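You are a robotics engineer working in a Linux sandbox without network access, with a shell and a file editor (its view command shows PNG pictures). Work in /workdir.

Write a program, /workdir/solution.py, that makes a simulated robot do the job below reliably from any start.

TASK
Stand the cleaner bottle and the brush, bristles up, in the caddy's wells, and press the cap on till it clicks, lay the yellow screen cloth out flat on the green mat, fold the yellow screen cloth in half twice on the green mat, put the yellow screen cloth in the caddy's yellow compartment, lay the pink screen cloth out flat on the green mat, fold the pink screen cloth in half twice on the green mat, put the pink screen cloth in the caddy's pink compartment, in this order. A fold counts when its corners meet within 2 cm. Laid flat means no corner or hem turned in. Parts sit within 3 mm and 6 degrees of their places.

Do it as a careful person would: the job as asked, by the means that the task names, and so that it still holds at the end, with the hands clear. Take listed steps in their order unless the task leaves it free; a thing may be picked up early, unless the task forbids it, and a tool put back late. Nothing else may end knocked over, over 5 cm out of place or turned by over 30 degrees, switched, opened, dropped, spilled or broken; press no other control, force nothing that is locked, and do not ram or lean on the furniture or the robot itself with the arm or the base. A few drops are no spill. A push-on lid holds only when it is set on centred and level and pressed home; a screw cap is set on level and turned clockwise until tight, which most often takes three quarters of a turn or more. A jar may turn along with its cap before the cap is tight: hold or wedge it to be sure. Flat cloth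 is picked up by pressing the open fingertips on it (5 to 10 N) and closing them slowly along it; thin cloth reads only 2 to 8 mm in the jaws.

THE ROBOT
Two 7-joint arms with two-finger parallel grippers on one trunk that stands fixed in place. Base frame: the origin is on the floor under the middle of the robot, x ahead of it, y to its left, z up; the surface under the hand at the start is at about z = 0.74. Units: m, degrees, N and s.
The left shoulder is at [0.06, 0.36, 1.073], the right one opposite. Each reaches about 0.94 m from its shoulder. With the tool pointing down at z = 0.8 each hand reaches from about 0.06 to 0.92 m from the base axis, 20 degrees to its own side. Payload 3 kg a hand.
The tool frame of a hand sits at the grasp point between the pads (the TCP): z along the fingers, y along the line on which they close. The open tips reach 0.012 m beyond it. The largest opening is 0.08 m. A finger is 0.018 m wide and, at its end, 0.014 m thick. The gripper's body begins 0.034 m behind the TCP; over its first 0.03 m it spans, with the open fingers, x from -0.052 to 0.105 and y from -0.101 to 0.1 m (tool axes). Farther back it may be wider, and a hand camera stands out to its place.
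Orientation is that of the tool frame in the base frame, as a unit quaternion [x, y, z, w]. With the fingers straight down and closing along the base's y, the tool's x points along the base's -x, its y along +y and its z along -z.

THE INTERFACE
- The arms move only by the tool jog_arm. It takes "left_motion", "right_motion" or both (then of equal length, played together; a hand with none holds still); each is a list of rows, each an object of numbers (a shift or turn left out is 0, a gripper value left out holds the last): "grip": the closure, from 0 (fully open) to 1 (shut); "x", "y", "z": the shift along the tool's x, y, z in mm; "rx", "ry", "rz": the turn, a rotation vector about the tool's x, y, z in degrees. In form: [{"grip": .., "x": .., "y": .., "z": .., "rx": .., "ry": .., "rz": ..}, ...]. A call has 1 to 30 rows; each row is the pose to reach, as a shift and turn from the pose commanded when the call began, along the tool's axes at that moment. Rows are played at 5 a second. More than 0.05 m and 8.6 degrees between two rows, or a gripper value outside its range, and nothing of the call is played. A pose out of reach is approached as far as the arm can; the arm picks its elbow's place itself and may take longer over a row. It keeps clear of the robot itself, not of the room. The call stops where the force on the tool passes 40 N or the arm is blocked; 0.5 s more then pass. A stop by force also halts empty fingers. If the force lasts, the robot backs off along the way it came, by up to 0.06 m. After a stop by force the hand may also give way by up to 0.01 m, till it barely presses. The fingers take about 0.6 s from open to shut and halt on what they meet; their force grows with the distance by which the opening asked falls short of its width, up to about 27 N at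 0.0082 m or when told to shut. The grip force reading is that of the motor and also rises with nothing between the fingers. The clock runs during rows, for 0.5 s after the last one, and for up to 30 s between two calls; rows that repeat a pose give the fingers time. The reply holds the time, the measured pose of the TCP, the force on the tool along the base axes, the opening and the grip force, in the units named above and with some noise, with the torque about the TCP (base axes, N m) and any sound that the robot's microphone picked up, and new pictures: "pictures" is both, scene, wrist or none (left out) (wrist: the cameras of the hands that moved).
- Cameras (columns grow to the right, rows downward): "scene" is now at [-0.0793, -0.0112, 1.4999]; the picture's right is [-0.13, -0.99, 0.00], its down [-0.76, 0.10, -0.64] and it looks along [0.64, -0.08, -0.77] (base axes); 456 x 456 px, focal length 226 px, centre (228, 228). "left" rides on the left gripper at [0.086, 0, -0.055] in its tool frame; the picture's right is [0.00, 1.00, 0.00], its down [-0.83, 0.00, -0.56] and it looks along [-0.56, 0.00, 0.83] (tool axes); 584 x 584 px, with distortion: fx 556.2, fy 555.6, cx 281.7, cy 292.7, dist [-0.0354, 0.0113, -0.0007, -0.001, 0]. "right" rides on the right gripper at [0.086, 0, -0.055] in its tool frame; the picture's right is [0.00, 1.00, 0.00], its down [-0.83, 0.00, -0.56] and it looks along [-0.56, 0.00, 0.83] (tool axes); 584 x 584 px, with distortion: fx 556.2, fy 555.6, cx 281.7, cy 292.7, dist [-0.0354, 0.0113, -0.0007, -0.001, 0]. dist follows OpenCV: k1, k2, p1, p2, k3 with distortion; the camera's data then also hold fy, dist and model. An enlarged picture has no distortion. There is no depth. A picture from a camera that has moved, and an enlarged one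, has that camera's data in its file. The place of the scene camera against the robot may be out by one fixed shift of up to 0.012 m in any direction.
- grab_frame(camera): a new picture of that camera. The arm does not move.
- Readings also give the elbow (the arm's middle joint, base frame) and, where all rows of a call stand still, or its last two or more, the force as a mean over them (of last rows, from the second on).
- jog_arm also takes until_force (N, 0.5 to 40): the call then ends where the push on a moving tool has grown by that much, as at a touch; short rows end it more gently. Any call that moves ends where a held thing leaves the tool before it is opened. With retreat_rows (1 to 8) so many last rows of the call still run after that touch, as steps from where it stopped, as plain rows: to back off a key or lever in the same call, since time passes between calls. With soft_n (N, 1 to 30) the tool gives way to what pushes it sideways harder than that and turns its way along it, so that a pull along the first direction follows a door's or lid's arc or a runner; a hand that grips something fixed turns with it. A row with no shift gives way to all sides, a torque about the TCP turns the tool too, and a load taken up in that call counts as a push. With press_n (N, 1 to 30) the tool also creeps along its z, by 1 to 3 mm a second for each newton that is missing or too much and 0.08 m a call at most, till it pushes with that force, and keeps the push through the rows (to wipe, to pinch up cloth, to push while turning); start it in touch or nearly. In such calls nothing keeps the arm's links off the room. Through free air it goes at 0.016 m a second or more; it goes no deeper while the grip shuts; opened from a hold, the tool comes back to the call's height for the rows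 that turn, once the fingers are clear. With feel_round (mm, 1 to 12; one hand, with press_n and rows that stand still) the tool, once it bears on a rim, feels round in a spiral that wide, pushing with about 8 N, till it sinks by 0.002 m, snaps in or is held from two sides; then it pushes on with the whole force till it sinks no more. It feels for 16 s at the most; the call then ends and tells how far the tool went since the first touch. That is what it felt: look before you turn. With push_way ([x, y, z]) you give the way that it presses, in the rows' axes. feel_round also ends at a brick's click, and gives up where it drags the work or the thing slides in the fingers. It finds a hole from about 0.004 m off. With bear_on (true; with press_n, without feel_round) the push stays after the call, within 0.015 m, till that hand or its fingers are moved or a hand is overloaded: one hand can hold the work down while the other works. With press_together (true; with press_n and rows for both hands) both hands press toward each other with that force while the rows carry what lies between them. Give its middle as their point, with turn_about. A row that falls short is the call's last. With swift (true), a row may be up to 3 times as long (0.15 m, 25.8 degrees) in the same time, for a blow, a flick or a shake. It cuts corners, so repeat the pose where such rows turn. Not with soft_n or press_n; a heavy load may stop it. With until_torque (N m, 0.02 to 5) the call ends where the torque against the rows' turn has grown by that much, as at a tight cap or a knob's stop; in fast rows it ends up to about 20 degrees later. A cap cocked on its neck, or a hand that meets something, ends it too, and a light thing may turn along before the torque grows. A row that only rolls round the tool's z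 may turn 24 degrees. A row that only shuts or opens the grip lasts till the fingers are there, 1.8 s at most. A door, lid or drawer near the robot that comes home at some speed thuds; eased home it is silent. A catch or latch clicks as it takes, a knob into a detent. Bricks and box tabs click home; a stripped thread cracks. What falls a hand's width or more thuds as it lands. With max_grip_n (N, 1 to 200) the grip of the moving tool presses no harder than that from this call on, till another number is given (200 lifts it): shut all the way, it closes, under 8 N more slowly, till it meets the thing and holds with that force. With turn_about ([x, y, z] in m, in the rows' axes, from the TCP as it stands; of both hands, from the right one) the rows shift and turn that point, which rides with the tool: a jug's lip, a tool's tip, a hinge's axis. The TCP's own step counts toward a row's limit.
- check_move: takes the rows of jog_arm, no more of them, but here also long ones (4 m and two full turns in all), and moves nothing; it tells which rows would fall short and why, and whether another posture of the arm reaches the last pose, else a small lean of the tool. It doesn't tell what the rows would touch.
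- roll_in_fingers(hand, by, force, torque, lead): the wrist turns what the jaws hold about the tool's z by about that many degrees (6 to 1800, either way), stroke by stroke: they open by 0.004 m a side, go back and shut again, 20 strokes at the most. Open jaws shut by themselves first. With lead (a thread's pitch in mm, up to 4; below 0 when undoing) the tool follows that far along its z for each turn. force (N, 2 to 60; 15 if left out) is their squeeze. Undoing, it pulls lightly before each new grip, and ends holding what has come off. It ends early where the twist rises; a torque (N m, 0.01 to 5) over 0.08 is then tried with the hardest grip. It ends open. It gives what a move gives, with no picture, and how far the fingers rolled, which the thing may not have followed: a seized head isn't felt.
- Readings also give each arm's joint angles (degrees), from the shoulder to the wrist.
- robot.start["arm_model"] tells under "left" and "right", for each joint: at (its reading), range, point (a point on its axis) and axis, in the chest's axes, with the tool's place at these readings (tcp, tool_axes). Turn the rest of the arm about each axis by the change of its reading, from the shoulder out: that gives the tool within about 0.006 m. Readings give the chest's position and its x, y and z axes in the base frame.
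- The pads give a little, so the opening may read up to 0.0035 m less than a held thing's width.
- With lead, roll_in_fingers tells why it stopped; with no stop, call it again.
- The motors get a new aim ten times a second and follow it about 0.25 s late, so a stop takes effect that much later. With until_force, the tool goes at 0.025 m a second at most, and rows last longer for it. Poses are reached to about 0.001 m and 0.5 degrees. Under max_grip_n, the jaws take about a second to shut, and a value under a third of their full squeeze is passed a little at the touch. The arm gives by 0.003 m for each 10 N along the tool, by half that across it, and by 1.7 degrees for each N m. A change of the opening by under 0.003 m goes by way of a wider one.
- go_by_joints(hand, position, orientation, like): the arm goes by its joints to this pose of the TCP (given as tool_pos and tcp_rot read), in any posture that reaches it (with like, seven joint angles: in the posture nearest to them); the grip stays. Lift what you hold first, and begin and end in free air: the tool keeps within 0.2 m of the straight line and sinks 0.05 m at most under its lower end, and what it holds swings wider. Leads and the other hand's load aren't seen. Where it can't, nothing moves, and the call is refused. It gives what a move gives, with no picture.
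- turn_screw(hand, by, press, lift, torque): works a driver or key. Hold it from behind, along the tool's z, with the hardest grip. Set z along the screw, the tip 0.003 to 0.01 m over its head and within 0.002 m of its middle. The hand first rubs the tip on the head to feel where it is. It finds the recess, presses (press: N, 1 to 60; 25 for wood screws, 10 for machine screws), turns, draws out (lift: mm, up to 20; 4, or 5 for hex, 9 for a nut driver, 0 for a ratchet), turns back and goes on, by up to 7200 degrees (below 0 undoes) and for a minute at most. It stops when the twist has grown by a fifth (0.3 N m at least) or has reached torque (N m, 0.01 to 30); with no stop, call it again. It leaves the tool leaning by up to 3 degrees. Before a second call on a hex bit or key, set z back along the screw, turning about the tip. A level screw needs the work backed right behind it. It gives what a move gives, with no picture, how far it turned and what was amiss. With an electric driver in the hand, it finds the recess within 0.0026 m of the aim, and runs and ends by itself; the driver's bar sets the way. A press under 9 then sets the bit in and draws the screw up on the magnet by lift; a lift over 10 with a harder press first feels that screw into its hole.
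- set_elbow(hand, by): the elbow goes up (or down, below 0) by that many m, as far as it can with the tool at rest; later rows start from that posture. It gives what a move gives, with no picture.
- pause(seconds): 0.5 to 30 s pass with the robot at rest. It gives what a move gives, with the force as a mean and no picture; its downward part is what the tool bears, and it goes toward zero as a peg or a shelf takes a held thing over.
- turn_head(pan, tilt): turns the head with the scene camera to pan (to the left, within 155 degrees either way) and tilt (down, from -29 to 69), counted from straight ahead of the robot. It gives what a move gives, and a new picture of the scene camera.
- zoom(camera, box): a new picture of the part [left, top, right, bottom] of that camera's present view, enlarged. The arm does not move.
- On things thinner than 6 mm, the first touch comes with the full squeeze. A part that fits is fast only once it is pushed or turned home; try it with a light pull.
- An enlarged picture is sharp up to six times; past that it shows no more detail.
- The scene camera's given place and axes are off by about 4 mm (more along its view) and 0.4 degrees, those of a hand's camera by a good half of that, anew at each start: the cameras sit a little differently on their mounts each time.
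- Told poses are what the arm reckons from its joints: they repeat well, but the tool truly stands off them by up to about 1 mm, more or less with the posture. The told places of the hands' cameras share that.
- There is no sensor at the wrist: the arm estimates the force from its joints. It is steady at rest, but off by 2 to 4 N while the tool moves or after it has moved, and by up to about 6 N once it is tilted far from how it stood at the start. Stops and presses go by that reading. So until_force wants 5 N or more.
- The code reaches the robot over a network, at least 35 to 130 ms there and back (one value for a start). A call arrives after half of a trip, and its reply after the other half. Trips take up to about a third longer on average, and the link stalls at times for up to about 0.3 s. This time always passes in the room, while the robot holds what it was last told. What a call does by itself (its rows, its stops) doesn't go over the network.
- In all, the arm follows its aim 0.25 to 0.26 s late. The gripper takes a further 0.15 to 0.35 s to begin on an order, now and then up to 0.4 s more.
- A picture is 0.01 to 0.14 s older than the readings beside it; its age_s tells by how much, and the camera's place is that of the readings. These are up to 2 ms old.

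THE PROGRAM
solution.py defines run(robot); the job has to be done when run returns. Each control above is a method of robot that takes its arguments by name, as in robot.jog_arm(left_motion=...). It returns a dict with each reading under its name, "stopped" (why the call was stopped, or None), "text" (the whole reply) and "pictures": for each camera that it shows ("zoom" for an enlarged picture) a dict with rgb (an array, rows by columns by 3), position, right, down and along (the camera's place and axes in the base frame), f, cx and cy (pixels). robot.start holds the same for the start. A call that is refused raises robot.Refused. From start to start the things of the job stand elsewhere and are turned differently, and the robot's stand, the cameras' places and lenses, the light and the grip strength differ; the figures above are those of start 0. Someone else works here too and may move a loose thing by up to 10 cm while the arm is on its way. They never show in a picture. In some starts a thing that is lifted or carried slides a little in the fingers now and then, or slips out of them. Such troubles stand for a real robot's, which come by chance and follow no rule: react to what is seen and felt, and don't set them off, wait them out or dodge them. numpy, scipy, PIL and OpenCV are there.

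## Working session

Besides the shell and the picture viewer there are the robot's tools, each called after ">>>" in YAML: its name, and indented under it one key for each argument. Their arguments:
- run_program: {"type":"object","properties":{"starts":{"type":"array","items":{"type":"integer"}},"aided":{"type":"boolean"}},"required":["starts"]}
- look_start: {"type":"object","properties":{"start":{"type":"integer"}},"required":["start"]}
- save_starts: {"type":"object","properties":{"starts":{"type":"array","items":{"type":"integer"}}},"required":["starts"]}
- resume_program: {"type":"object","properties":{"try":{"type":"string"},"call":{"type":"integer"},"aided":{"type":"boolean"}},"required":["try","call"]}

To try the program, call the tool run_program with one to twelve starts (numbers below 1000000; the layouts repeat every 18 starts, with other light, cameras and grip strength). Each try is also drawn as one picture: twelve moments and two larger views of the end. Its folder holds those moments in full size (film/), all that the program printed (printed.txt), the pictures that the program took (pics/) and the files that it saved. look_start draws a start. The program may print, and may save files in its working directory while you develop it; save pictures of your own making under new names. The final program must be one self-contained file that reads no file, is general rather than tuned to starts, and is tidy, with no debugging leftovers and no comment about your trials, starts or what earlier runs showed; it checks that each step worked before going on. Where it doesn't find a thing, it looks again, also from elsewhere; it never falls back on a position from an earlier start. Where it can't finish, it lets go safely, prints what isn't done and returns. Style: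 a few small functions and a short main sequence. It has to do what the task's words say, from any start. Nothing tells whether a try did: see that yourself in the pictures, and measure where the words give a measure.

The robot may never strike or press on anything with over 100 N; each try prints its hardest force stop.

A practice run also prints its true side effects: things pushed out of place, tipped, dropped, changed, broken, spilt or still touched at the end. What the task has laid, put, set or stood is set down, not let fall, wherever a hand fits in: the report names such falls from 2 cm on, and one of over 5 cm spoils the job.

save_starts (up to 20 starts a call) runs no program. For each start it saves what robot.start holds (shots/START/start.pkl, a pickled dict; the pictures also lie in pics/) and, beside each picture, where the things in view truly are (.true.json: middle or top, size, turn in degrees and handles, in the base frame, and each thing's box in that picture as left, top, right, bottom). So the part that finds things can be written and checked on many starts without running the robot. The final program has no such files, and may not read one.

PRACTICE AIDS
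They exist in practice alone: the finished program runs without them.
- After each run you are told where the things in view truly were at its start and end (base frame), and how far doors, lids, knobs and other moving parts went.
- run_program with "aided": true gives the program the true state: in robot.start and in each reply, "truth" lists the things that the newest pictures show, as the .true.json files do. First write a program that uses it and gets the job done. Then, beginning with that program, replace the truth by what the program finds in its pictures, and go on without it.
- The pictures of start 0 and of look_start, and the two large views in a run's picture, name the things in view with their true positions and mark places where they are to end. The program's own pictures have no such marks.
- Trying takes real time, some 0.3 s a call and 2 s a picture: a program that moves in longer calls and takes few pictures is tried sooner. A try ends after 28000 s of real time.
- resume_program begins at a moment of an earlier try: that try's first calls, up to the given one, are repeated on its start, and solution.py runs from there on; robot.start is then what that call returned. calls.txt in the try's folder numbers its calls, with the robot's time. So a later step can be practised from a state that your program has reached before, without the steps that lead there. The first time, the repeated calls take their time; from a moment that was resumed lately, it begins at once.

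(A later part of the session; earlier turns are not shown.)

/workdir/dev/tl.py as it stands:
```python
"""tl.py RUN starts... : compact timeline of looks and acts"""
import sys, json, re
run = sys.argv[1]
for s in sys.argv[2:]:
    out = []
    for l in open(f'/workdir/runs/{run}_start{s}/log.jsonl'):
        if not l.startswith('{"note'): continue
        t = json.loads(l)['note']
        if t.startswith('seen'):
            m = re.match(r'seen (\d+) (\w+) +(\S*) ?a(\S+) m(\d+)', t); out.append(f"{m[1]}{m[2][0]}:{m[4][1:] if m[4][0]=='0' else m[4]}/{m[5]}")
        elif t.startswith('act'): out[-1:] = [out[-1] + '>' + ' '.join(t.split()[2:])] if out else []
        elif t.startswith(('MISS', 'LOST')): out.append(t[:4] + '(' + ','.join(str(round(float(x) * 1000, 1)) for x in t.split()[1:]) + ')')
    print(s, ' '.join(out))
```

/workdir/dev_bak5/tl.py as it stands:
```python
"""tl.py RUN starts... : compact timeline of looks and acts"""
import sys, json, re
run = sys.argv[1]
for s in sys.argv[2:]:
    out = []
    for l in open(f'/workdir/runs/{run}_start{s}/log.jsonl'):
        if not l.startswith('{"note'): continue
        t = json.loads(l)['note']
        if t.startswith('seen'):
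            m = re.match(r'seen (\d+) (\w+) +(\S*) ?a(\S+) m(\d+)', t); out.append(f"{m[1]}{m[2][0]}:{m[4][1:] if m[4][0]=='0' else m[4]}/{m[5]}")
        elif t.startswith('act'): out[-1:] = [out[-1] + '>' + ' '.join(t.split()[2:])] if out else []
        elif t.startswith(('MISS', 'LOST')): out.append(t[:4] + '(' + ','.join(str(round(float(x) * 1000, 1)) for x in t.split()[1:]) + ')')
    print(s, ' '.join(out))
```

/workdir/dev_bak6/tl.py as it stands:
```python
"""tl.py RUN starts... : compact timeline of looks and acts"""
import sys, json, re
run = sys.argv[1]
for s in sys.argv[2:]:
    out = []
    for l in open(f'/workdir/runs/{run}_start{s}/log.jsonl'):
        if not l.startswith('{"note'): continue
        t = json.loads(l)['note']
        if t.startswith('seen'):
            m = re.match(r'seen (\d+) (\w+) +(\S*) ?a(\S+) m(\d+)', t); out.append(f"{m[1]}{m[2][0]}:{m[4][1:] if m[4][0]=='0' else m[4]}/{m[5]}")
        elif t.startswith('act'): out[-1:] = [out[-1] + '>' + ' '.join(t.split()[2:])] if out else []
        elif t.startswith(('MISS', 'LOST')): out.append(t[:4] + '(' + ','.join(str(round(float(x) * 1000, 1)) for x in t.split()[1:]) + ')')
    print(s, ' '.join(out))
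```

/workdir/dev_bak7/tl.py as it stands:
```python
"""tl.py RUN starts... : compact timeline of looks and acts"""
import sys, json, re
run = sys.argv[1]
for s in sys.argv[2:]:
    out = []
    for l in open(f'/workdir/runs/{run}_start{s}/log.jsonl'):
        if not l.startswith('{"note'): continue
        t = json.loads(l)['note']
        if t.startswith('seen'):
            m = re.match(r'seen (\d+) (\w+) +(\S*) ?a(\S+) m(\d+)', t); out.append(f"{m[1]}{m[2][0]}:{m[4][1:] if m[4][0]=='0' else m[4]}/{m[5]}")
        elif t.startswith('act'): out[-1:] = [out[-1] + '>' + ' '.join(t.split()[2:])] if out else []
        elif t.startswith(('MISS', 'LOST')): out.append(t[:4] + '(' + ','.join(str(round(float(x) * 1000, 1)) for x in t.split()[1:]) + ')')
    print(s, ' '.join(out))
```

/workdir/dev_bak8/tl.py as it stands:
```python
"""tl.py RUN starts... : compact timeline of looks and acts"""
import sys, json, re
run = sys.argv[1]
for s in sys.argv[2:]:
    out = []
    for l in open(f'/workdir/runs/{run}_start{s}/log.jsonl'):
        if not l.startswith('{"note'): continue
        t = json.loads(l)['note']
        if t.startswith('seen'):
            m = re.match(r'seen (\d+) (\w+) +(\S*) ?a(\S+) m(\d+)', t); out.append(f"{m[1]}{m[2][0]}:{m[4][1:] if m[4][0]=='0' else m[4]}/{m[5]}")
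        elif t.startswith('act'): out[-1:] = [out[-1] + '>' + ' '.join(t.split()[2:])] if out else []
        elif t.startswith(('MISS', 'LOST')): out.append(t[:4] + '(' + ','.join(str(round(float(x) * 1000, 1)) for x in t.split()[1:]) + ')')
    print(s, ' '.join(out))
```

>>> run_program:
  starts: [72,73,74,75,76,77,78,79,80,81,82,83]
  aided: true

```text
start 72: the program ran to its end; ended at 739 s after 304 calls; force stops 1, the hardest at 40 N; side effects: none; picture: runs/070_start72/film.png
truly, at the start (base frame, m): cleaning caddy middle [0.688, -0.433, 0.758], turned -89.0 degrees; screen cleaner bottle middle [0.638, -0.433, 0.803], turned -89.0 degrees; dusting brush middle [0.738, -0.372, 0.791], turned -89.0 degrees; bottle cap middle [0.543, -0.369, 0.76], turned 91.0 degrees; yellow screen cloth middle [0.539, 0.208, 0.758], its own corners [[0.479, 0.138, 0.741], [0.527, 0.214, 0.741], [0.584, 0.308, 0.741], [0.621, 0.235, 0.753]], 21% lying open; green mat top [0.657, -0.225, 0.74], turned -90.0 degrees; caddy's yellow compartment top [0.591, -0.407, 0.744], turned -89.0 degrees; pink screen cloth middle [0.832, 0.232, 0.762], its own corners [[0.754, 0.172, 0.772], [0.758, 0.3, 0.741], [0.788, 0.344, 0.754], [0.906, 0.176, 0.754]], 26% lying open; caddy's pink compartment top [0.785, -0.405, 0.744], turned -89.0 degrees
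truly, at the end (base frame, m): cleaning caddy middle [0.689, -0.432, 0.758], turned -89.0 degrees; screen cleaner bottle middle [0.61, -0.53, 0.803], turned -89.0 degrees; dusting brush middle [0.72, -0.53, 0.791], turned -24.0 degrees; bottle cap middle [0.61, -0.53, 0.853], turned 151.0 degrees; yellow screen cloth middle [0.591, -0.4, 0.749], its own corners [[0.649, -0.328, 0.745], [0.66, -0.33, 0.749], [0.664, -0.328, 0.747], [0.662, -0.336, 0.745]], 27% lying open; green mat top [0.657, -0.225, 0.74], turned -90.0 degrees; caddy's yellow compartment top [0.591, -0.406, 0.744], turned -89.0 degrees; pink screen cloth middle [0.785, -0.398, 0.749], its own corners [[0.858, -0.332, 0.746], [0.857, -0.334, 0.745], [0.841, -0.321, 0.745], [0.855, -0.331, 0.748]], 27% lying open; caddy's pink compartment top [0.785, -0.404, 0.744], turned -89.0 degrees; orange t-shirt middle [0.62, -0.697, 0.793], its own corners (two of the hem, then the upper outer ends) [[0.741, -0.676, 0.795], [0.737, -0.741, 0.79], [0.65, -0.768, 0.791], [0.655, -0.625, 0.793]], the middle of its top edge [0.746, -0.697, 0.789], 28% lying open; folded orange t-shirt middle [0.63, -0.703, 0.771], turned -89.0 degrees

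start 73: the program ran to its end; ended at 903 s after 349 calls; force stops 0; side effects: none; picture: runs/070_start73/film.png
truly, at the start (base frame, m): cleaning caddy middle [0.597, -0.235, 0.758], turned -82.0 degrees; screen cleaner bottle middle [0.547, -0.242, 0.803], turned -82.0 degrees; dusting brush middle [0.638, -0.168, 0.791], turned -82.0 degrees; bottle cap middle [0.444, -0.191, 0.76], turned 98.0 degrees; yellow screen cloth middle [0.438, 0.358, 0.758], its own corners [[0.378, 0.289, 0.741], [0.427, 0.364, 0.741], [0.484, 0.458, 0.741], [0.521, 0.385, 0.753]], 21% lying open; green mat top [0.557, -0.075, 0.74], turned -90.0 degrees; caddy's yellow compartment top [0.497, -0.222, 0.744], turned -82.0 degrees; pink screen cloth middle [0.72, 0.359, 0.76], its own corners [[0.653, 0.307, 0.777], [0.654, 0.413, 0.741], [0.693, 0.491, 0.765], [0.781, 0.287, 0.759]], 30% lying open; caddy's pink compartment top [0.689, -0.194, 0.744], turned -82.0 degrees; orange t-shirt middle [0.521, -0.546, 0.793], its own corners (two of the hem, then the upper outer ends) [[0.641, -0.526, 0.795], [0.637, -0.591, 0.79], [0.55, -0.617, 0.791], [0.555, -0.475, 0.793]], the middle of its top edge [0.646, -0.547, 0.789], 28% lying open; folded orange t-shirt middle [0.53, -0.553, 0.771], turned -89.0 degrees; folded orange t-shirt middle [0.539, -0.548, 0.75], turned -91.0 degrees
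truly, at the end (base frame, m): cleaning caddy middle [0.598, -0.235, 0.758], turned -82.0 degrees; screen cleaner bottle middle [0.533, -0.343, 0.803], turned -81.0 degrees; dusting brush middle [0.641, -0.327, 0.791], turned -22.0 degrees; bottle cap middle [0.533, -0.343, 0.853], turned 148.0 degrees; yellow screen cloth middle [0.538, 0.159, 0.746], its own corners [[0.486, 0.025, 0.749], [0.672, 0.194, 0.743], [0.678, 0.207, 0.741], [0.487, 0.027, 0.741]], 44% lying open; green mat top [0.557, -0.075, 0.74], turned -90.0 degrees; caddy's yellow compartment top [0.498, -0.222, 0.744], turned -82.0 degrees; pink screen cloth middle [0.723, 0.448, 0.756], its own corners [[0.646, 0.486, 0.761], [0.738, 0.467, 0.741], [0.712, 0.402, 0.743], [0.729, 0.407, 0.77]], 21% lying open; caddy's pink compartment top [0.69, -0.194, 0.744], turned -82.0 degrees
Stopped: time cap. Not done: folding the yellow cloth and putting it away; folding the pink cloth and putting it away

start 74: the program ran to its end; ended at 903 s after 396 calls; force stops 7, the hardest at 40 N; side effects: none; picture: runs/070_start74/film.png
truly, at the start (base frame, m): cleaning caddy middle [0.675, -0.333, 0.758], turned -80.0 degrees; screen cleaner bottle middle [0.626, -0.342, 0.803], turned -80.0 degrees; dusting brush middle [0.714, -0.265, 0.791], turned -80.0 degrees; bottle cap middle [0.521, -0.295, 0.76], turned 100.0 degrees; yellow screen cloth middle [0.538, 0.258, 0.758], its own corners [[0.478, 0.189, 0.741], [0.527, 0.264, 0.741], [0.584, 0.358, 0.741], [0.621, 0.285, 0.753]], 21% lying open; green mat top [0.657, -0.175, 0.74], turned -90.0 degrees; caddy's yellow compartment top [0.575, -0.324, 0.744], turned -80.0 degrees; pink screen cloth middle [0.824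, 0.206, 0.759], its own corners [[0.733, 0.167, 0.765], [0.771, 0.276, 0.741], [0.799, 0.341, 0.743], [0.884, 0.15, 0.741]], 35% lying open; caddy's pink compartment top [0.766, -0.29, 0.744], turned -80.0 degrees
truly, at the end (base frame, m): cleaning caddy middle [0.677, -0.333, 0.758], turned -80.0 degrees; screen cleaner bottle middle [0.616, -0.443, 0.803], turned -79.0 degrees; dusting brush middle [0.723, -0.423, 0.791], turned -10.0 degrees; bottle cap middle [0.616, -0.443, 0.853], turned 151.0 degrees; yellow screen cloth middle [0.509, 0.117, 0.748], its own corners [[0.5, -0.079, 0.745], [0.609, 0.114, 0.741], [0.522, 0.146, 0.77], [0.589, 0.159, 0.744]], 37% lying open; green mat top [0.657, -0.175, 0.74], turned -90.0 degrees; caddy's yellow compartment top [0.576, -0.324, 0.744], turned -80.0 degrees; pink screen cloth middle [0.833, 0.335, 0.756], its own corners [[0.78, 0.33, 0.76], [0.776, 0.411, 0.741], [0.778, 0.396, 0.741], [0.797, 0.301, 0.741]], 19% lying open; caddy's pink compartment top [0.767, -0.289, 0.744], turned -80.0 degrees; orange t-shirt middle [0.621, -0.646, 0.793], its own corners (two of the hem, then the upper outer ends) [[0.741, -0.626, 0.795], [0.737, -0.691, 0.79], [0.65, -0.717, 0.791], [0.655, -0.575, 0.793]], the middle of its top edge [0.746, -0.647, 0.789], 28% lying open; folded orange t-shirt middle [0.63, -0.653, 0.771], turned -89.0 degrees; folded orange t-shirt middle [0.639, -0.648, 0.75], turned -91.0 degrees
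Stopped: time cap. Not done: folding the yellow cloth and putting it away; folding the pink cloth and putting it away

start 75: the program ran to its end; ended at 904 s after 395 calls; force stops 3, the hardest at 40 N; side effects: kit yellow on the floor; picture: runs/070_start75/film.png
truly, at the start (base frame, m): cleaning caddy middle [0.591, -0.241, 0.758], turned -90.0 degrees; screen cleaner bottle middle [0.541, -0.241, 0.803], turned -90.0 degrees; dusting brush middle [0.641, -0.181, 0.791], turned -90.0 degrees; bottle cap middle [0.446, -0.176, 0.76], turned 90.0 degrees; yellow screen cloth middle [0.488, 0.358, 0.758], its own corners [[0.428, 0.289, 0.741], [0.477, 0.364, 0.741], [0.534, 0.458, 0.741], [0.571, 0.385, 0.753]], 21% lying open; green mat top [0.607, -0.075, 0.74], turned -90.0 degrees; caddy's yellow compartment top [0.494, -0.214, 0.744], turned -90.0 degrees; pink screen cloth middle [0.725, 0.354, 0.761], its own corners [[0.634, 0.305, 0.741], [0.669, 0.413, 0.742], [0.682, 0.454, 0.769], [0.798, 0.278, 0.767]], 27% lying open; caddy's pink compartment top [0.688, -0.213, 0.744], turned -90.0 degrees; orange t-shirt middle [0.571, -0.546, 0.793], its own corners (two of the hem, then the upper outer ends) [[0.691, -0.526, 0.795], [0.687, -0.591, 0.79], [0.6, -0.617, 0.791], [0.605, -0.475, 0.793]], the middle of its top edge [0.696, -0.547, 0.789], 28% lying open; folded orange t-shirt middle [0.58, -0.553, 0.771], turned -89.0 degrees; folded orange t-shirt middle [0.589, -0.548, 0.75], turned -91.0 degrees
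truly, at the end (base frame, m): cleaning caddy middle [0.59, -0.241, 0.758], turned -90.0 degrees; screen cleaner bottle middle [0.511, -0.338, 0.803], turned -90.0 degrees; dusting brush middle [0.62, -0.339, 0.791], turned -30.0 degrees; bottle cap middle [0.511, -0.338, 0.853], turned 151.0 degrees; yellow screen cloth middle [0.309, 0.039, 0.014], its own corners [[0.369, 0.121, 0.014], [0.388, 0.104, 0.001], [0.302, 0.112, 0.001], [0.22, 0.098, 0.029]], 31% lying open; caddy's yellow compartment top [0.493, -0.214, 0.744], turned -90.0 degrees; pink screen cloth middle [0.711, 0.456, 0.758], its own corners [[0.723, 0.422, 0.741], [0.628, 0.494, 0.741], [0.79, 0.487, 0.741], [0.804, 0.415, 0.741]], 21% lying open; caddy's pink compartment top [0.687, -0.214, 0.744], turned -90.0 degrees
Stopped: time cap. Not done: folding the yellow cloth and putting it away; folding the pink cloth and putting it away

start 76: the program ran to its end; ended at 902 s after 373 calls; force stops 4, the hardest at 40 N; side effects: none; picture: runs/070_start76/film.png
truly, at the start (base frame, m): cleaning caddy middle [0.638, -0.298, 0.758], turned -96.0 degrees; screen cleaner bottle middle [0.588, -0.292, 0.803], turned -96.0 degrees; dusting brush middle [0.694, -0.244, 0.791], turned -96.0 degrees; bottle cap middle [0.501, -0.217, 0.76], turned 84.0 degrees; yellow screen cloth middle [0.489, 0.308, 0.758], its own corners [[0.429, 0.238, 0.741], [0.477, 0.314, 0.741], [0.534, 0.408, 0.741], [0.571, 0.335, 0.753]], 21% lying open; green mat top [0.607, -0.125, 0.74], turned -90.0 degrees; caddy's yellow compartment top [0.545, -0.26, 0.744], turned -96.0 degrees; pink screen cloth middle [0.725, 0.304, 0.761], its own corners [[0.634, 0.255, 0.741], [0.67,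 0.363, 0.742], [0.682, 0.403, 0.769], [0.799, 0.228, 0.767]], 27% lying open; caddy's pink compartment top [0.737, -0.282, 0.744], turned -96.0 degrees; orange t-shirt middle [0.57, -0.597, 0.793], its own corners (two of the hem, then the upper outer ends) [[0.691, -0.576, 0.795], [0.687, -0.641, 0.79], [0.6, -0.668, 0.791], [0.605, -0.525, 0.793]], the middle of its top edge [0.696, -0.597, 0.789], 28% lying open; folded orange t-shirt middle [0.58, -0.603, 0.771], turned -89.0 degrees; folded orange t-shirt middle [0.588, -0.598, 0.75], turned -91.0 degrees
truly, at the end (base frame, m): cleaning caddy middle [0.638, -0.298, 0.758], turned -96.0 degrees; screen cleaner bottle middle [0.548, -0.386, 0.803], turned -101.0 degrees; dusting brush middle [0.657, -0.398, 0.791], turned -46.0 degrees; bottle cap middle [0.548, -0.386, 0.853], turned 34.0 degrees; yellow screen cloth middle [0.478, -0.003, 0.748], its own corners [[0.435, 0.08, 0.744], [0.409, 0.065, 0.742], [0.413, 0.075, 0.741], [0.443, 0.081, 0.742]], 25% lying open; green mat top [0.607, -0.125, 0.74], turned -90.0 degrees; caddy's yellow compartment top [0.545, -0.26, 0.744], turned -96.0 degrees; pink screen cloth middle [0.704, 0.411, 0.756], its own corners [[0.757, 0.402, 0.741], [0.612, 0.423, 0.741], [0.769, 0.409, 0.741], [0.752, 0.364, 0.776]], 23% lying open; caddy's pink compartment top [0.737, -0.282, 0.744], turned -96.0 degrees
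Stopped: time cap. Not done: folding the yellow cloth and putting it away; folding the pink cloth and putting it away

start 77: the program ran to its end; ended at 903 s after 386 calls; force stops 0; side effects: none; picture: runs/070_start77/film.png
truly, at the start (base frame, m): cleaning caddy middle [0.726, -0.244, 0.758], turned -95.0 degrees; screen cleaner bottle middle [0.676, -0.24, 0.803], turned -95.0 degrees; dusting brush middle [0.781, -0.188, 0.791], turned -95.0 degrees; bottle cap middle [0.587, -0.167, 0.76], turned 85.0 degrees; yellow screen cloth middle [0.588, 0.358, 0.758], its own corners [[0.528, 0.289, 0.741], [0.577, 0.364, 0.741], [0.634, 0.458, 0.741], [0.671, 0.385, 0.753]], 21% lying open; green mat top [0.707, -0.075, 0.74], turned -90.0 degrees; caddy's yellow compartment top [0.631, -0.209, 0.744], turned -95.0 degrees; pink screen cloth middle [0.825, 0.354, 0.761], its own corners [[0.734, 0.305, 0.741], [0.769, 0.413, 0.742], [0.782, 0.454, 0.769], [0.898, 0.278, 0.767]], 27% lying open; caddy's pink compartment top [0.825, -0.225, 0.744], turned -95.0 degrees; orange t-shirt middle [0.671, -0.546, 0.793], its own corners (two of the hem, then the upper outer ends) [[0.791, -0.526, 0.795], [0.787, -0.591, 0.79], [0.7, -0.617, 0.791], [0.705, -0.475, 0.793]], the middle of its top edge [0.796, -0.547, 0.789], 28% lying open; folded orange t-shirt middle [0.68, -0.553, 0.771], turned -89.0 degrees
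truly, at the end (base frame, m): cleaning caddy middle [0.726, -0.244, 0.758], turned -95.0 degrees; screen cleaner bottle middle [0.639, -0.335, 0.803], turned -95.0 degrees; dusting brush middle [0.748, -0.343, 0.791], turned -45.0 degrees; bottle cap middle [0.639, -0.335, 0.853], turned 145.0 degrees; yellow screen cloth middle [0.639, 0.087, 0.749], its own corners [[0.688, -0.077, 0.765], [0.629, 0.114, 0.746], [0.68, 0.201, 0.748], [0.475, 0.08, 0.742]], 55% lying open; green mat top [0.707, -0.075, 0.74], turned -90.0 degrees; caddy's yellow compartment top [0.631, -0.209, 0.744], turned -95.0 degrees; pink screen cloth middle [0.842, 0.455, 0.763], its own corners [[0.823, 0.383, 0.746], [0.738, 0.455, 0.741], [0.797, 0.506, 0.741], [0.903, 0.427, 0.741]], 18% lying open; caddy's pink compartment top [0.825, -0.225, 0.744], turned -95.0 degrees
Stopped: time cap. Not done: folding the yellow cloth and putting it away; folding the pink cloth and putting it away

start 78: the program ran to its end; ended at 850 s after 376 calls; force stops 3, the hardest at 40 N; side effects: none; picture: runs/070_start78/film.png
truly, at the start (base frame, m): cleaning caddy middle [0.636, -0.284, 0.758], turned -89.0 degrees; screen cleaner bottle middle [0.586, -0.285, 0.803], turned -89.0 degrees; dusting brush middle [0.685, -0.224, 0.791], turned -89.0 degrees; bottle cap middle [0.49, -0.222, 0.76], turned 91.0 degrees; yellow screen cloth middle [0.539, 0.308, 0.758], its own corners [[0.479, 0.238, 0.741], [0.527, 0.314, 0.741], [0.584, 0.408, 0.741], [0.621, 0.335, 0.753]], 21% lying open; green mat top [0.657, -0.125, 0.74], turned -90.0 degrees; caddy's yellow compartment top [0.538, -0.259, 0.744], turned -89.0 degrees; pink screen cloth middle [0.82, 0.344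, 0.759], its own corners [[0.737, 0.296, 0.775], [0.736, 0.402, 0.741], [0.779, 0.455, 0.768], [0.886, 0.268, 0.752]], 30% lying open; caddy's pink compartment top [0.732, -0.256, 0.744], turned -89.0 degrees
truly, at the end (base frame, m): cleaning caddy middle [0.636, -0.284, 0.758], turned -89.0 degrees; screen cleaner bottle middle [0.558, -0.383, 0.803], turned -90.0 degrees; dusting brush middle [0.667, -0.381, 0.791], turned -29.0 degrees; bottle cap middle [0.558, -0.383, 0.853], turned 31.0 degrees; yellow screen cloth middle [0.531, -0.255, 0.752], its own corners [[0.579, -0.209, 0.745], [0.594, -0.181, 0.745], [0.612, -0.191, 0.749], [0.611, -0.196, 0.745]], 27% lying open; green mat top [0.657, -0.125, 0.74], turned -90.0 degrees; caddy's yellow compartment top [0.538, -0.259, 0.744], turned -89.0 degrees; pink screen cloth middle [0.728, -0.252, 0.748], its own corners [[0.797, -0.184, 0.745], [0.787, -0.178, 0.745], [0.797, -0.183, 0.755], [0.801, -0.186, 0.747]], 27% lying open; caddy's pink compartment top [0.732, -0.256, 0.744], turned -89.0 degrees; orange t-shirt middle [0.62, -0.597, 0.793], its own corners (two of the hem, then the upper outer ends) [[0.741, -0.576, 0.795], [0.737, -0.641, 0.79], [0.65, -0.668, 0.791], [0.655, -0.525, 0.793]], the middle of its top edge [0.746, -0.597, 0.789], 28% lying open

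start 79: the program ran to its end; ended at 902 s after 388 calls; force stops 4, the hardest at 40 N; side effects: none; picture: runs/070_start79/film.png
truly, at the start (base frame, m): cleaning caddy middle [0.521, -0.233, 0.758], turned -89.0 degrees; screen cleaner bottle middle [0.471, -0.234, 0.803], turned -89.0 degrees; dusting brush middle [0.57, -0.172, 0.791], turned -89.0 degrees; bottle cap middle [0.375, -0.17, 0.76], turned 91.0 degrees; yellow screen cloth middle [0.389, 0.358, 0.758], its own corners [[0.329, 0.288, 0.741], [0.377, 0.364, 0.741], [0.434, 0.458, 0.741], [0.471, 0.385, 0.753]], 21% lying open; green mat top [0.507, -0.075, 0.74], turned -90.0 degrees; caddy's yellow compartment top [0.424, -0.208, 0.744], turned -89.0 degrees; pink screen cloth middle [0.703, 0.387, 0.757], its own corners [[0.633, 0.277, 0.742], [0.615, 0.439, 0.741], [0.643, 0.466, 0.742], [0.766, 0.389, 0.741]], 38% lying open; caddy's pink compartment top [0.618, -0.204, 0.744], turned -89.0 degrees; orange t-shirt middle [0.47, -0.547, 0.793], its own corners (two of the hem, then the upper outer ends) [[0.591, -0.526, 0.795], [0.587, -0.591, 0.79], [0.5, -0.618, 0.791], [0.505, -0.475, 0.793]], the middle of its top edge [0.596, -0.547, 0.789], 28% lying open; folded orange t-shirt middle [0.48, -0.553, 0.771], turned -89.0 degrees; folded orange t-shirt middle [0.488, -0.548, 0.75], turned -91.0 degrees
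truly, at the end (base frame, m): cleaning caddy middle [0.52, -0.233, 0.758], turned -89.0 degrees; screen cleaner bottle middle [0.441, -0.331, 0.803], turned -87.0 degrees; dusting brush middle [0.551, -0.33, 0.791], turned -29.0 degrees; bottle cap middle [0.441, -0.331, 0.853], turned 31.0 degrees; yellow screen cloth middle [0.41, -0.205, 0.753], its own corners [[0.494, -0.157, 0.746], [0.498, -0.152, 0.745], [0.496, -0.145, 0.754], [0.428, -0.15, 0.745]], 27% lying open; green mat top [0.507, -0.075, 0.74], turned -90.0 degrees; caddy's yellow compartment top [0.423, -0.207, 0.744], turned -89.0 degrees; pink screen cloth middle [0.465, 0.306, 0.749], its own corners [[0.508, 0.367, 0.741], [0.542, 0.199, 0.741], [0.501, 0.394, 0.76], [0.559, 0.244, 0.77]], 31% lying open; caddy's pink compartment top [0.617, -0.204, 0.744], turned -89.0 degrees; orange t-shirt middle [0.47, -0.547, 0.793], its own corners (two of the hem, then the upper outer ends) [[0.591, -0.526, 0.795], [0.587, -0.591, 0.79], [0.5, -0.618, 0.791], [0.505, -0.475, 0.793]], the middle of its top edge [0.596, -0.547, 0.789], 28% lying open; folded orange t-shirt middle [0.48, -0.553, 0.771], turned -89.0 degrees; folded orange t-shirt middle [0.488, -0.548, 0.75], turned -91.0 degrees
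Stopped: time cap. Not done: folding the pink cloth and putting it away

start 80: the program ran to its end; ended at 824 s after 362 calls; force stops 0; side effects: none; picture: runs/070_start80/film.png
truly, at the start (base frame, m): cleaning caddy middle [0.7, -0.334, 0.758], turned -85.0 degrees; screen cleaner bottle middle [0.651, -0.339, 0.803], turned -85.0 degrees; dusting brush middle [0.745, -0.27, 0.791], turned -85.0 degrees; bottle cap middle [0.55, -0.282, 0.76], turned 95.0 degrees; yellow screen cloth middle [0.538, 0.258, 0.758], its own corners [[0.478, 0.189, 0.741], [0.527, 0.264, 0.741], [0.584, 0.358, 0.741], [0.621, 0.285, 0.753]], 21% lying open; green mat top [0.657, -0.175, 0.74], turned -90.0 degrees; caddy's yellow compartment top [0.602, -0.316, 0.744], turned -85.0 degrees; pink screen cloth middle [0.775, 0.254, 0.761], its own corners [[0.684, 0.205, 0.741], [0.72, 0.313, 0.742], [0.732, 0.354, 0.769], [0.849, 0.178, 0.767]], 27% lying open; caddy's pink compartment top [0.795, -0.299, 0.744], turned -85.0 degrees; orange t-shirt middle [0.621, -0.646, 0.793], its own corners (two of the hem, then the upper outer ends) [[0.741, -0.626, 0.795], [0.737, -0.691, 0.79], [0.65, -0.717, 0.791], [0.655, -0.575, 0.793]], the middle of its top edge [0.746, -0.647, 0.789], 28% lying open; folded orange t-shirt middle [0.63, -0.653, 0.771], turned -89.0 degrees; folded orange t-shirt middle [0.639, -0.648, 0.75], turned -91.0 degrees
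truly, at the end (base frame, m): cleaning caddy middle [0.7, -0.334, 0.758], turned -85.0 degrees; screen cleaner bottle middle [0.63, -0.438, 0.803], turned -85.0 degrees; dusting brush middle [0.739, -0.429, 0.791], turned -25.0 degrees; bottle cap middle [0.63, -0.438, 0.853], turned 145.0 degrees; yellow screen cloth middle [0.598, -0.306, 0.749], its own corners [[0.644, -0.225, 0.745], [0.666, -0.238, 0.745], [0.669, -0.235, 0.746], [0.664, -0.234, 0.749]], 27% lying open; green mat top [0.657, -0.175, 0.74], turned -90.0 degrees; caddy's yellow compartment top [0.602, -0.316, 0.744], turned -85.0 degrees; pink screen cloth middle [0.791, -0.293, 0.749], its own corners [[0.859, -0.221, 0.746], [0.862, -0.225, 0.747], [0.857, -0.216, 0.751], [0.849, -0.218, 0.745]], 27% lying open; caddy's pink compartment top [0.795, -0.299, 0.744], turned -85.0 degrees

start 81: the program ran to its end; ended at 902 s after 338 calls; force stops 4, the hardest at 40 N; side effects: none; picture: runs/070_start81/film.png
truly, at the start (base frame, m): cleaning caddy middle [0.605, -0.295, 0.758], turned -93.0 degrees; screen cleaner bottle middle [0.555, -0.293, 0.803], turned -93.0 degrees; dusting brush middle [0.658, -0.238, 0.791], turned -93.0 degrees; bottle cap middle [0.464, -0.224, 0.76], turned 87.0 degrees; yellow screen cloth middle [0.488, 0.308, 0.758], its own corners [[0.428, 0.239, 0.741], [0.477, 0.314, 0.741], [0.534, 0.408, 0.741], [0.571, 0.335, 0.753]], 21% lying open; green mat top [0.607, -0.125, 0.74], turned -90.0 degrees; caddy's yellow compartment top [0.51, -0.264, 0.744], turned -93.0 degrees; pink screen cloth middle [0.725, 0.304, 0.761], its own corners [[0.634, 0.255, 0.741], [0.67, 0.363, 0.742], [0.682, 0.404, 0.769], [0.798, 0.228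, 0.767]], 27% lying open; caddy's pink compartment top [0.704, -0.273, 0.744], turned -93.0 degrees
truly, at the end (base frame, m): cleaning caddy middle [0.605, -0.296, 0.758], turned -93.0 degrees; screen cleaner bottle middle [0.521, -0.39, 0.803], turned -92.0 degrees; dusting brush middle [0.632, -0.395, 0.791], turned -42.0 degrees; bottle cap middle [0.521, -0.39, 0.853], turned 148.0 degrees; yellow screen cloth middle [0.535, 0.08, 0.749], its own corners [[0.668, -0.041, 0.745], [0.444, -0.049, 0.749], [0.4, 0.2, 0.753], [0.588, 0.17, 0.741]], 69% lying open; green mat top [0.607, -0.125, 0.74], turned -90.0 degrees; caddy's yellow compartment top [0.51, -0.265, 0.744], turned -93.0 degrees; pink screen cloth middle [0.737, 0.385, 0.755], its own corners [[0.776, 0.342, 0.741], [0.683, 0.399, 0.741], [0.726, 0.469, 0.744], [0.779, 0.489, 0.752]], 20% lying open; caddy's pink compartment top [0.703, -0.273, 0.744], turned -93.0 degrees
Stopped: time cap. Not done: folding the yellow cloth and putting it away; folding the pink cloth and putting it away

start 82: the program ran to its end; ended at 903 s after 372 calls; force stops 8, the hardest at 40 N; side effects: none; picture: runs/070_start82/film.png
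truly, at the start (base frame, m): cleaning caddy middle [0.677, -0.184, 0.758], turned -82.0 degrees; screen cleaner bottle middle [0.628, -0.191, 0.803], turned -82.0 degrees; dusting brush middle [0.718, -0.117, 0.791], turned -82.0 degrees; bottle cap middle [0.525, -0.139, 0.76], turned 98.0 degrees; yellow screen cloth middle [0.489, 0.408, 0.758], its own corners [[0.429, 0.338, 0.741], [0.477, 0.414, 0.741], [0.534, 0.508, 0.741], [0.571, 0.435, 0.753]], 21% lying open; green mat top [0.607, -0.025, 0.74], turned -90.0 degrees; caddy's yellow compartment top [0.577, -0.17, 0.744], turned -82.0 degrees; pink screen cloth middle [0.768, 0.424, 0.757], its own corners [[0.678, 0.367, 0.749], [0.713, 0.499, 0.741], [0.738, 0.548, 0.743], [0.868, 0.391, 0.741]], 37% lying open; caddy's pink compartment top [0.77, -0.144, 0.744], turned -82.0 degrees; orange t-shirt middle [0.57, -0.497, 0.793], its own corners (two of the hem, then the upper outer ends) [[0.691, -0.476, 0.795], [0.687, -0.541, 0.79], [0.6, -0.568, 0.791], [0.605, -0.425, 0.793]], the middle of its top edge [0.696, -0.497, 0.789], 28% lying open; folded orange t-shirt middle [0.58, -0.503, 0.771], turned -89.0 degrees
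truly, at the end (base frame, m): cleaning caddy middle [0.677, -0.184, 0.758], turned -82.0 degrees; screen cleaner bottle middle [0.612, -0.292, 0.803], turned -83.0 degrees; dusting brush middle [0.721, -0.276, 0.791], turned -22.0 degrees; bottle cap middle [0.612, -0.292, 0.853], turned 148.0 degrees; yellow screen cloth middle [0.542, 0.174, 0.746], its own corners [[0.583, 0.307, 0.744], [0.581, 0.307, 0.756], [0.409, 0.131, 0.741], [0.409, 0.125, 0.741]], 43% lying open; green mat top [0.607, -0.025, 0.74], turned -90.0 degrees; caddy's yellow compartment top [0.578, -0.17, 0.744], turned -82.0 degrees; pink screen cloth middle [0.768, 0.424, 0.757], its own corners [[0.678, 0.367, 0.749], [0.713, 0.499, 0.741], [0.738, 0.548, 0.743], [0.868, 0.391, 0.741]], 37% lying open; caddy's pink compartment top [0.77, -0.144, 0.744], turned -82.0 degrees
Stopped: time cap. Not done: folding the yellow cloth and putting it away; folding the pink cloth and putting it away

start 83: the program ran to its end; ended at 740 s after 326 calls; force stops 0; side effects: none; picture: runs/070_start83/film.png
truly, at the start (base frame, m): cleaning caddy middle [0.591, -0.297, 0.758], turned -91.0 degrees; screen cleaner bottle middle [0.541, -0.297, 0.803], turned -91.0 degrees; dusting brush middle [0.642, -0.238, 0.791], turned -91.0 degrees; bottle cap middle [0.447, -0.23, 0.76], turned 89.0 degrees; yellow screen cloth middle [0.488, 0.308, 0.758], its own corners [[0.428, 0.239, 0.741], [0.477, 0.314, 0.741], [0.534, 0.408, 0.741], [0.571, 0.335, 0.753]], 21% lying open; green mat top [0.607, -0.125, 0.74], turned -90.0 degrees; caddy's yellow compartment top [0.494, -0.269, 0.744], turned -91.0 degrees; pink screen cloth middle [0.78, 0.312, 0.757], its own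 corners [[0.734, 0.241, 0.776], [0.727, 0.384, 0.741], [0.773, 0.438, 0.769], [0.853, 0.269, 0.741]], 31% lying open; caddy's pink compartment top [0.688, -0.272, 0.744], turned -91.0 degrees; orange t-shirt middle [0.571, -0.596, 0.793], its own corners (two of the hem, then the upper outer ends) [[0.691, -0.576, 0.795], [0.687, -0.641, 0.79], [0.6, -0.667, 0.791], [0.605, -0.525, 0.793]], the middle of its top edge [0.696, -0.597, 0.789], 28% lying open
truly, at the end (base frame, m): cleaning caddy middle [0.589, -0.298, 0.758], turned -91.0 degrees; screen cleaner bottle middle [0.507, -0.394, 0.803], turned -92.0 degrees; dusting brush middle [0.617, -0.396, 0.791], turned -41.0 degrees; bottle cap middle [0.507, -0.394, 0.853], turned 149.0 degrees; yellow screen cloth middle [0.492, -0.261, 0.749], its own corners [[0.566, -0.199, 0.747], [0.556, -0.192, 0.745], [0.565, -0.195, 0.75], [0.568, -0.198, 0.749]], 26% lying open; green mat top [0.607, -0.125, 0.74], turned -90.0 degrees; caddy's yellow compartment top [0.492, -0.269, 0.744], turned -91.0 degrees; pink screen cloth middle [0.683, -0.266, 0.749], its own corners [[0.75, -0.195, 0.747], [0.749, -0.196, 0.745], [0.738, -0.231, 0.745], [0.748, -0.201, 0.749]], 27% lying open; caddy's pink compartment top [0.686, -0.273, 0.744], turned -91.0 degrees; orange t-shirt middle [0.571, -0.596, 0.793], its own corners (two of the hem, then the upper outer ends) [[0.691, -0.576, 0.795], [0.687, -0.641, 0.79], [0.6, -0.667, 0.791], [0.605, -0.525, 0.793]], the middle of its top edge [0.696, -0.597, 0.789], 28% lying open
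```

```bash
cd /workdir; python3 dev/tl.py 070 72 73 74 75 76 77 78 79 80 81 82 83
```

```text
72 0p:.25/60>aside 1y:.20/33>drag 2y:.31/58>h0.5F 3y:.37/48>h0.8F 4y:.46/51>x0.2 5y:.56/48>h0.2F 6y:.93/38>turn-176 7y:.66/23>c1.2N 8y:.99/8>fold1 9y:.51/5>fold2 10y:.26/7>take 11y:.30/5>stowed 12p:.25/61>drag 13p:.34/420>h0.2N 14p:.54/73>h0.8F 15p:.91/32>turn169 16p:.78/28>h0.9F 17p:.78/19>c2.0N 18p:.99/4>fold1 19p:.51/4>fold2 20p:.26/10>take 21p:.31/15>stowed
73 0p:.30/36>drag 1p:.19/22>aside 2y:.21/33>drag 3y:.28/24>drag 4y:.27/20>drag 5y:.41/103>h0.2N MISS(0.0,2.5) 6y:.44/56>h0.3N MISS(0.0,2.8) 7y:.44/41>h0.1F 8y:.44/55>h0.6N 9y:.74/24>c0.7F MISS(0.0,2.4) 10y:.77/28>c2.0F 11y:.77/36>c1.9N 12y:.98/4>fold1 13y:.51/6>fold2 MISS(4.2,2.6) 14y:.49/9> 15y:.49/8>c2.3F 16y:1.00/5>fold1 17y:.52/5>fold2 18y:.26/12> 19y:.26/12>h0.3F 20y:.26/23>drag 21y:.21/19>drag 22y:.28/60>h0.1F 23y:.50/34>turn115 24y:.50/34>h0.8F 25y:.71/43>turn93 26y:.72/43>c2.4F 27y:.98/6>fold1 28y:.51/11>fold2
74 0p:.35/35>drag 1p:.19/45>aside 2y:.21/35>drag 3y:.41/30>h0.1F 4y:.65/59>turn106 5y:.64/39>h0.7F 6y:1.00/7>fold1 7y:.52/5>fold2 MISS(4.4,14.0) 8y:.51/8>fold2 MISS(4.0,2.4) 9y:.50/8>fold2 MISS(3.2) 10y:.51/5>fold2 MISS(4.4,2.4) 11y:.50/6>fold2 MISS(4.4,2.4) 12y:.50/8> 13y:.50/8>c2.3F 14y:.45/74>c2.2N 15y:.99/7>fold1 16y:.52/7>fold2 MISS(4.4,14.4) 17y:.51/11>fold2 18y:.27/17> 19y:.27/16>h0.3F 20y:.25/17>drag 21y:.20/93>drag 22y:.27/103>x0.2 LOST(3.2,0.0) 23y:.32/42>drag 24y:.21/29>drag 25y:.27/24>drag 26y:.22/114>drag 27y:.36/84>h0.4N LOST(3.6,0.0) 28y:.28/64>x0.1 MISS(4.4,0.0) 29y:.34/31>drag 30y:.34/42>x0.1 31y:.36/53>drag
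75 0p:.27/42>drag 1p:.21/33>aside 2y:.21/34>drag 3y:.36/92>h0.3N 4y:.52/54>turn94 5y:.51/51>h0.7F MISS(0.0,3.9) 6y:.53/54>h0.5F 7y:.76/7>turn89 8y:.70/6>c2.5F 9y:.68/9>c2.0N 10y:.99/11>fold1 11y:.52/4>fold2 MISS(3.9,2.6) 12y:.51/8>fold2 MISS(3.9,2.6) 13y:.51/8>fold2 MISS(4.4,2.6) 14y:.51/12>fold2 MISS(4.7,14.6) 15y:.51/10>fold2 16y:.28/25> 17y:.28/23>h0.3F 18y:.28/30>drag 19y:.18/21>drag 20y:.25/23>drag 21y:.38/66>c0.1N 22y:.42/61>h0.7N 23y:.60/30>turn170 24y:.58/32>h0.8F 25y:.84/40>c1.7N 26y:1.01/4>fold1 27y:.52/7>fold2 MISS(4.4,2.6) 28y:.51/5>fold2 MISS(4.7,2.6) 29y:.51/5>fold2
76 0p:.27/40>drag 1p:.23/21>aside 2y:.21/33>drag 3y:.40/33>c1.3F MISS(7.6,0.0) 4y:.38/23>h0.8F MISS(3.9,0.0) 5y:.37/49>c0.8F MISS(4.0,0.0) 6y:.38/42>h0.5F 7y:.65/25>h0.6N 8y:.92/19>c2.6F 9y:.97/8>fold1 10y:.51/7>fold2 MISS(4.4,2.6) 11y:.50/5>fold2 12y:.26/5>take 13y:.26/9> 14y:.26/9>h0.3N 15y:.44/30>x0.1 16y:.37/22>h0.5F 17y:.45/70>x0.2 18y:.37/81>drag 19y:.33/93>h0.5F 20y:.81/23>c2.0N 21y:.98/8>c2.2F 22y:.98/4>fold1 23y:.51/6>fold2 MISS(4.6,11.7) 24y:.50/7>fold2 MISS(4.1,12.6) 25y:.50/9>fold2 26y:.26/14> 27y:.26/14>h0.3F
77 0p:.28/39>drag 1p:.18/32>aside 2y:.21/33>drag 3y:.39/104>h0.3N 4y:.46/54>c1.5F 5y:.95/9>c2.2F 6y:.99/6>fold1 7y:.51/5>fold2 8y:.26/7>take 9y:.26/12>take 10y:.27/12>take 11y:.27/12> 12y:.27/12>h0.3F 13y:.26/26>drag 14y:.28/56>drag 15y:.44/74>h0.4F 16y:.90/27>turn172 17y:.72/46>c2.0F 18y:.98/6>fold1 19y:.51/8>fold2 MISS(4.0,2.0) 20y:.50/5>fold2 21y:.27/19> 22y:.27/20>h0.3F 23y:.26/23>drag 24y:.24/56>h0.2N 25y:.29/218>h0.2F 26y:.29/67>h0.1N 27y:.40/57>h0.4N 28y:.40/61>h0.5F
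78 0p:.29/53>aside 1y:.21/34>drag 2y:.46/63>h0.5F 3y:.91/40>turn-96 4y:.88/52>h0.7F 5y:.99/7>fold1 6y:.52/7>fold2 7y:.27/8>take 8y:.30/17>stowed 9p:.30/50>drag 10p:.33/146>x0.1 11p:.53/104>h0.3F MISS(2.4,0.0) 12p:.55/58>h0.5F 13p:1.00/8>fold1 14p:.51/4>fold2 MISS(4.2,2.4) 15p:.49/6>fold2 16p:.28/29> 17p:.28/28>h0.3F 18p:.40/39>h0.3F 19p:.43/30>h0.5N 20p:.62/13>turn-85 21p:.58/20>h0.7F 22p:.61/15>c1.7N 23p:1.00/6>fold1 24p:.50/8>fold2 25p:.26/4>take 26p:.33/16>stowed
79 0p:.36/67>drag 1p:.20/23>aside 2y:.21/35>drag 3y:.25/29>drag 4y:.27/55>x0.1 5y:.39/30>h0.1N 6y:.42/38>h0.5F 7y:.66/26>c1.7N 8y:.99/8>fold1 9y:.52/5>fold2 10y:.27/5>take 11y:.31/23>stowed 12p:.20/21>drag 13p:.19/58>drag 14p:.47/54>x0.2 15p:.40/40>h0.4F 16p:.45/25>h0.6N 17p:.85/32>turn89 18p:.71/34>h1.0F 19p:.99/5>fold1 20p:.51/9>fold2 MISS(3.9,2.7) 21p:.49/8> 22p:.49/8>c2.3F 23p:.99/6>fold1 24p:.50/6>fold2 25p:.26/9> 26p:.26/9>drag 27p:.42/49>x0.2 28p:.42/33>drag MISS(0.0) 29p:.43/32>drag
80 0p:.27/39>drag 1p:.26/25>aside 2y:.21/34>drag 3y:.39/105>c0.9N 4y:.59/12>c2.2F 5y:1.00/4>fold1 6y:.52/6>fold2 7y:.27/13>take 8y:.27/13>take 9y:.29/17>stowed 10p:.26/25>drag 11p:.39/53>drag 12p:.39/29>h0.5F 13p:.51/33>turn-78 14p:.48/35>c0.6F 15p:.62/24>turn-96 16p:.57/33>h0.6F 17p:.71/48>turn-95 18p:.66/40>c0.9F 19p:.96/10>fold1 20p:.51/9>fold2 MISS(3.7,2.5) 21p:.48/17> 22p:.48/17>c1.9N 23p:1.00/4>fold1 24p:.51/5>fold2 25p:.26/7>take 26p:.31/13>stowed
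81 0p:.27/40>drag 1p:.19/18>aside 2y:.21/34>drag 3y:.41/97>c0.7N MISS(2.6,0.0) 4y:.43/55>turn-147 5y:.45/63>c0.7F 6y:.47/66>x0.2 MISS(0.0,2.6) 7y:.48/57>h0.3F 8y:.47/96>h0.4N 9y:.44/35>h0.2F 10y:.46/86>h0.7N 11y:.85/17>turn83 12y:.81/27>h0.8F 13y:.98/21>c2.3F 14y:.99/19>turn91 15y:.82/20>c2.1F MISS(2.7,0.0) 16y:.84/20>c2.5F 17y:.87/19>turn-97 18y:.74/32>x0.3 19y:.57/81>c1.3F 20y:.96/25>drag 21y:.35/554>h0.1N 22y:.32/223>drag 23y:.36/111>h0.1F 24y:.38/24>drag 25y:.42/81>x0.1 26y:.33/36>drag 27y:.33/509>h0.1F 28y:.33/140>x0.1
82 0p:.35/45>aside 1y:.21/33>drag 2y:.41/40>drag MISS(0.0) 3y:.42/37>x0.1 4y:.46/128>c0.6N 5y:.67/48>c2.6F 6y:1.00/4>fold1 7y:.52/6>fold2 MISS(2.4) 8y:.50/6>fold2 MISS(4.2,2.4) 9y:.50/6> 10y:.50/6>c2.5F 11y:.51/11>c2.0N MISS(3.2,0.0) 12y:.50/13>c2.0F 13y:.61/5>c2.1N 14y:.98/7>c2.5F 15y:1.01/5>fold1 16y:.52/6>fold2 17y:.28/17> 18y:.28/17>h0.3F 19y:.26/24>drag 20y:.25/42>drag 21y:.31/33>drag 22y:.35/43>drag 23y:.32/101>x0.1 LOST(2.4,0.0) 24y:.24/44>drag 25y:.39/158>h0.3F 26y:.50/72>h0.7N 27y:.69/26>c2.0F 28y:1.00/5>fold1 29y:.51/4>fold2
83 0p:.30/67>aside 1y:.21/34>drag 2y:.45/32>h0.7F 3y:.78/40>c1.4N 4y:1.02/4>c2.2F 5y:1.01/7>fold1 6y:.52/5>fold2 7y:.26/5>take 8y:.30/17>stowed 9p:.30/67>drag 10p:.24/56>drag MISS(0.7) 11p:.23/64>drag 12p:.44/52>x0.2 13p:.41/26>h0.2F 14p:.69/42>turn95 15p:.56/22>h0.9F 16p:.97/5>c2.3F 17p:.99/4>fold1 18p:.52/8>fold2 19p:.27/9>take 20p:.26/6>take 21p:.30/11>stowed
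```

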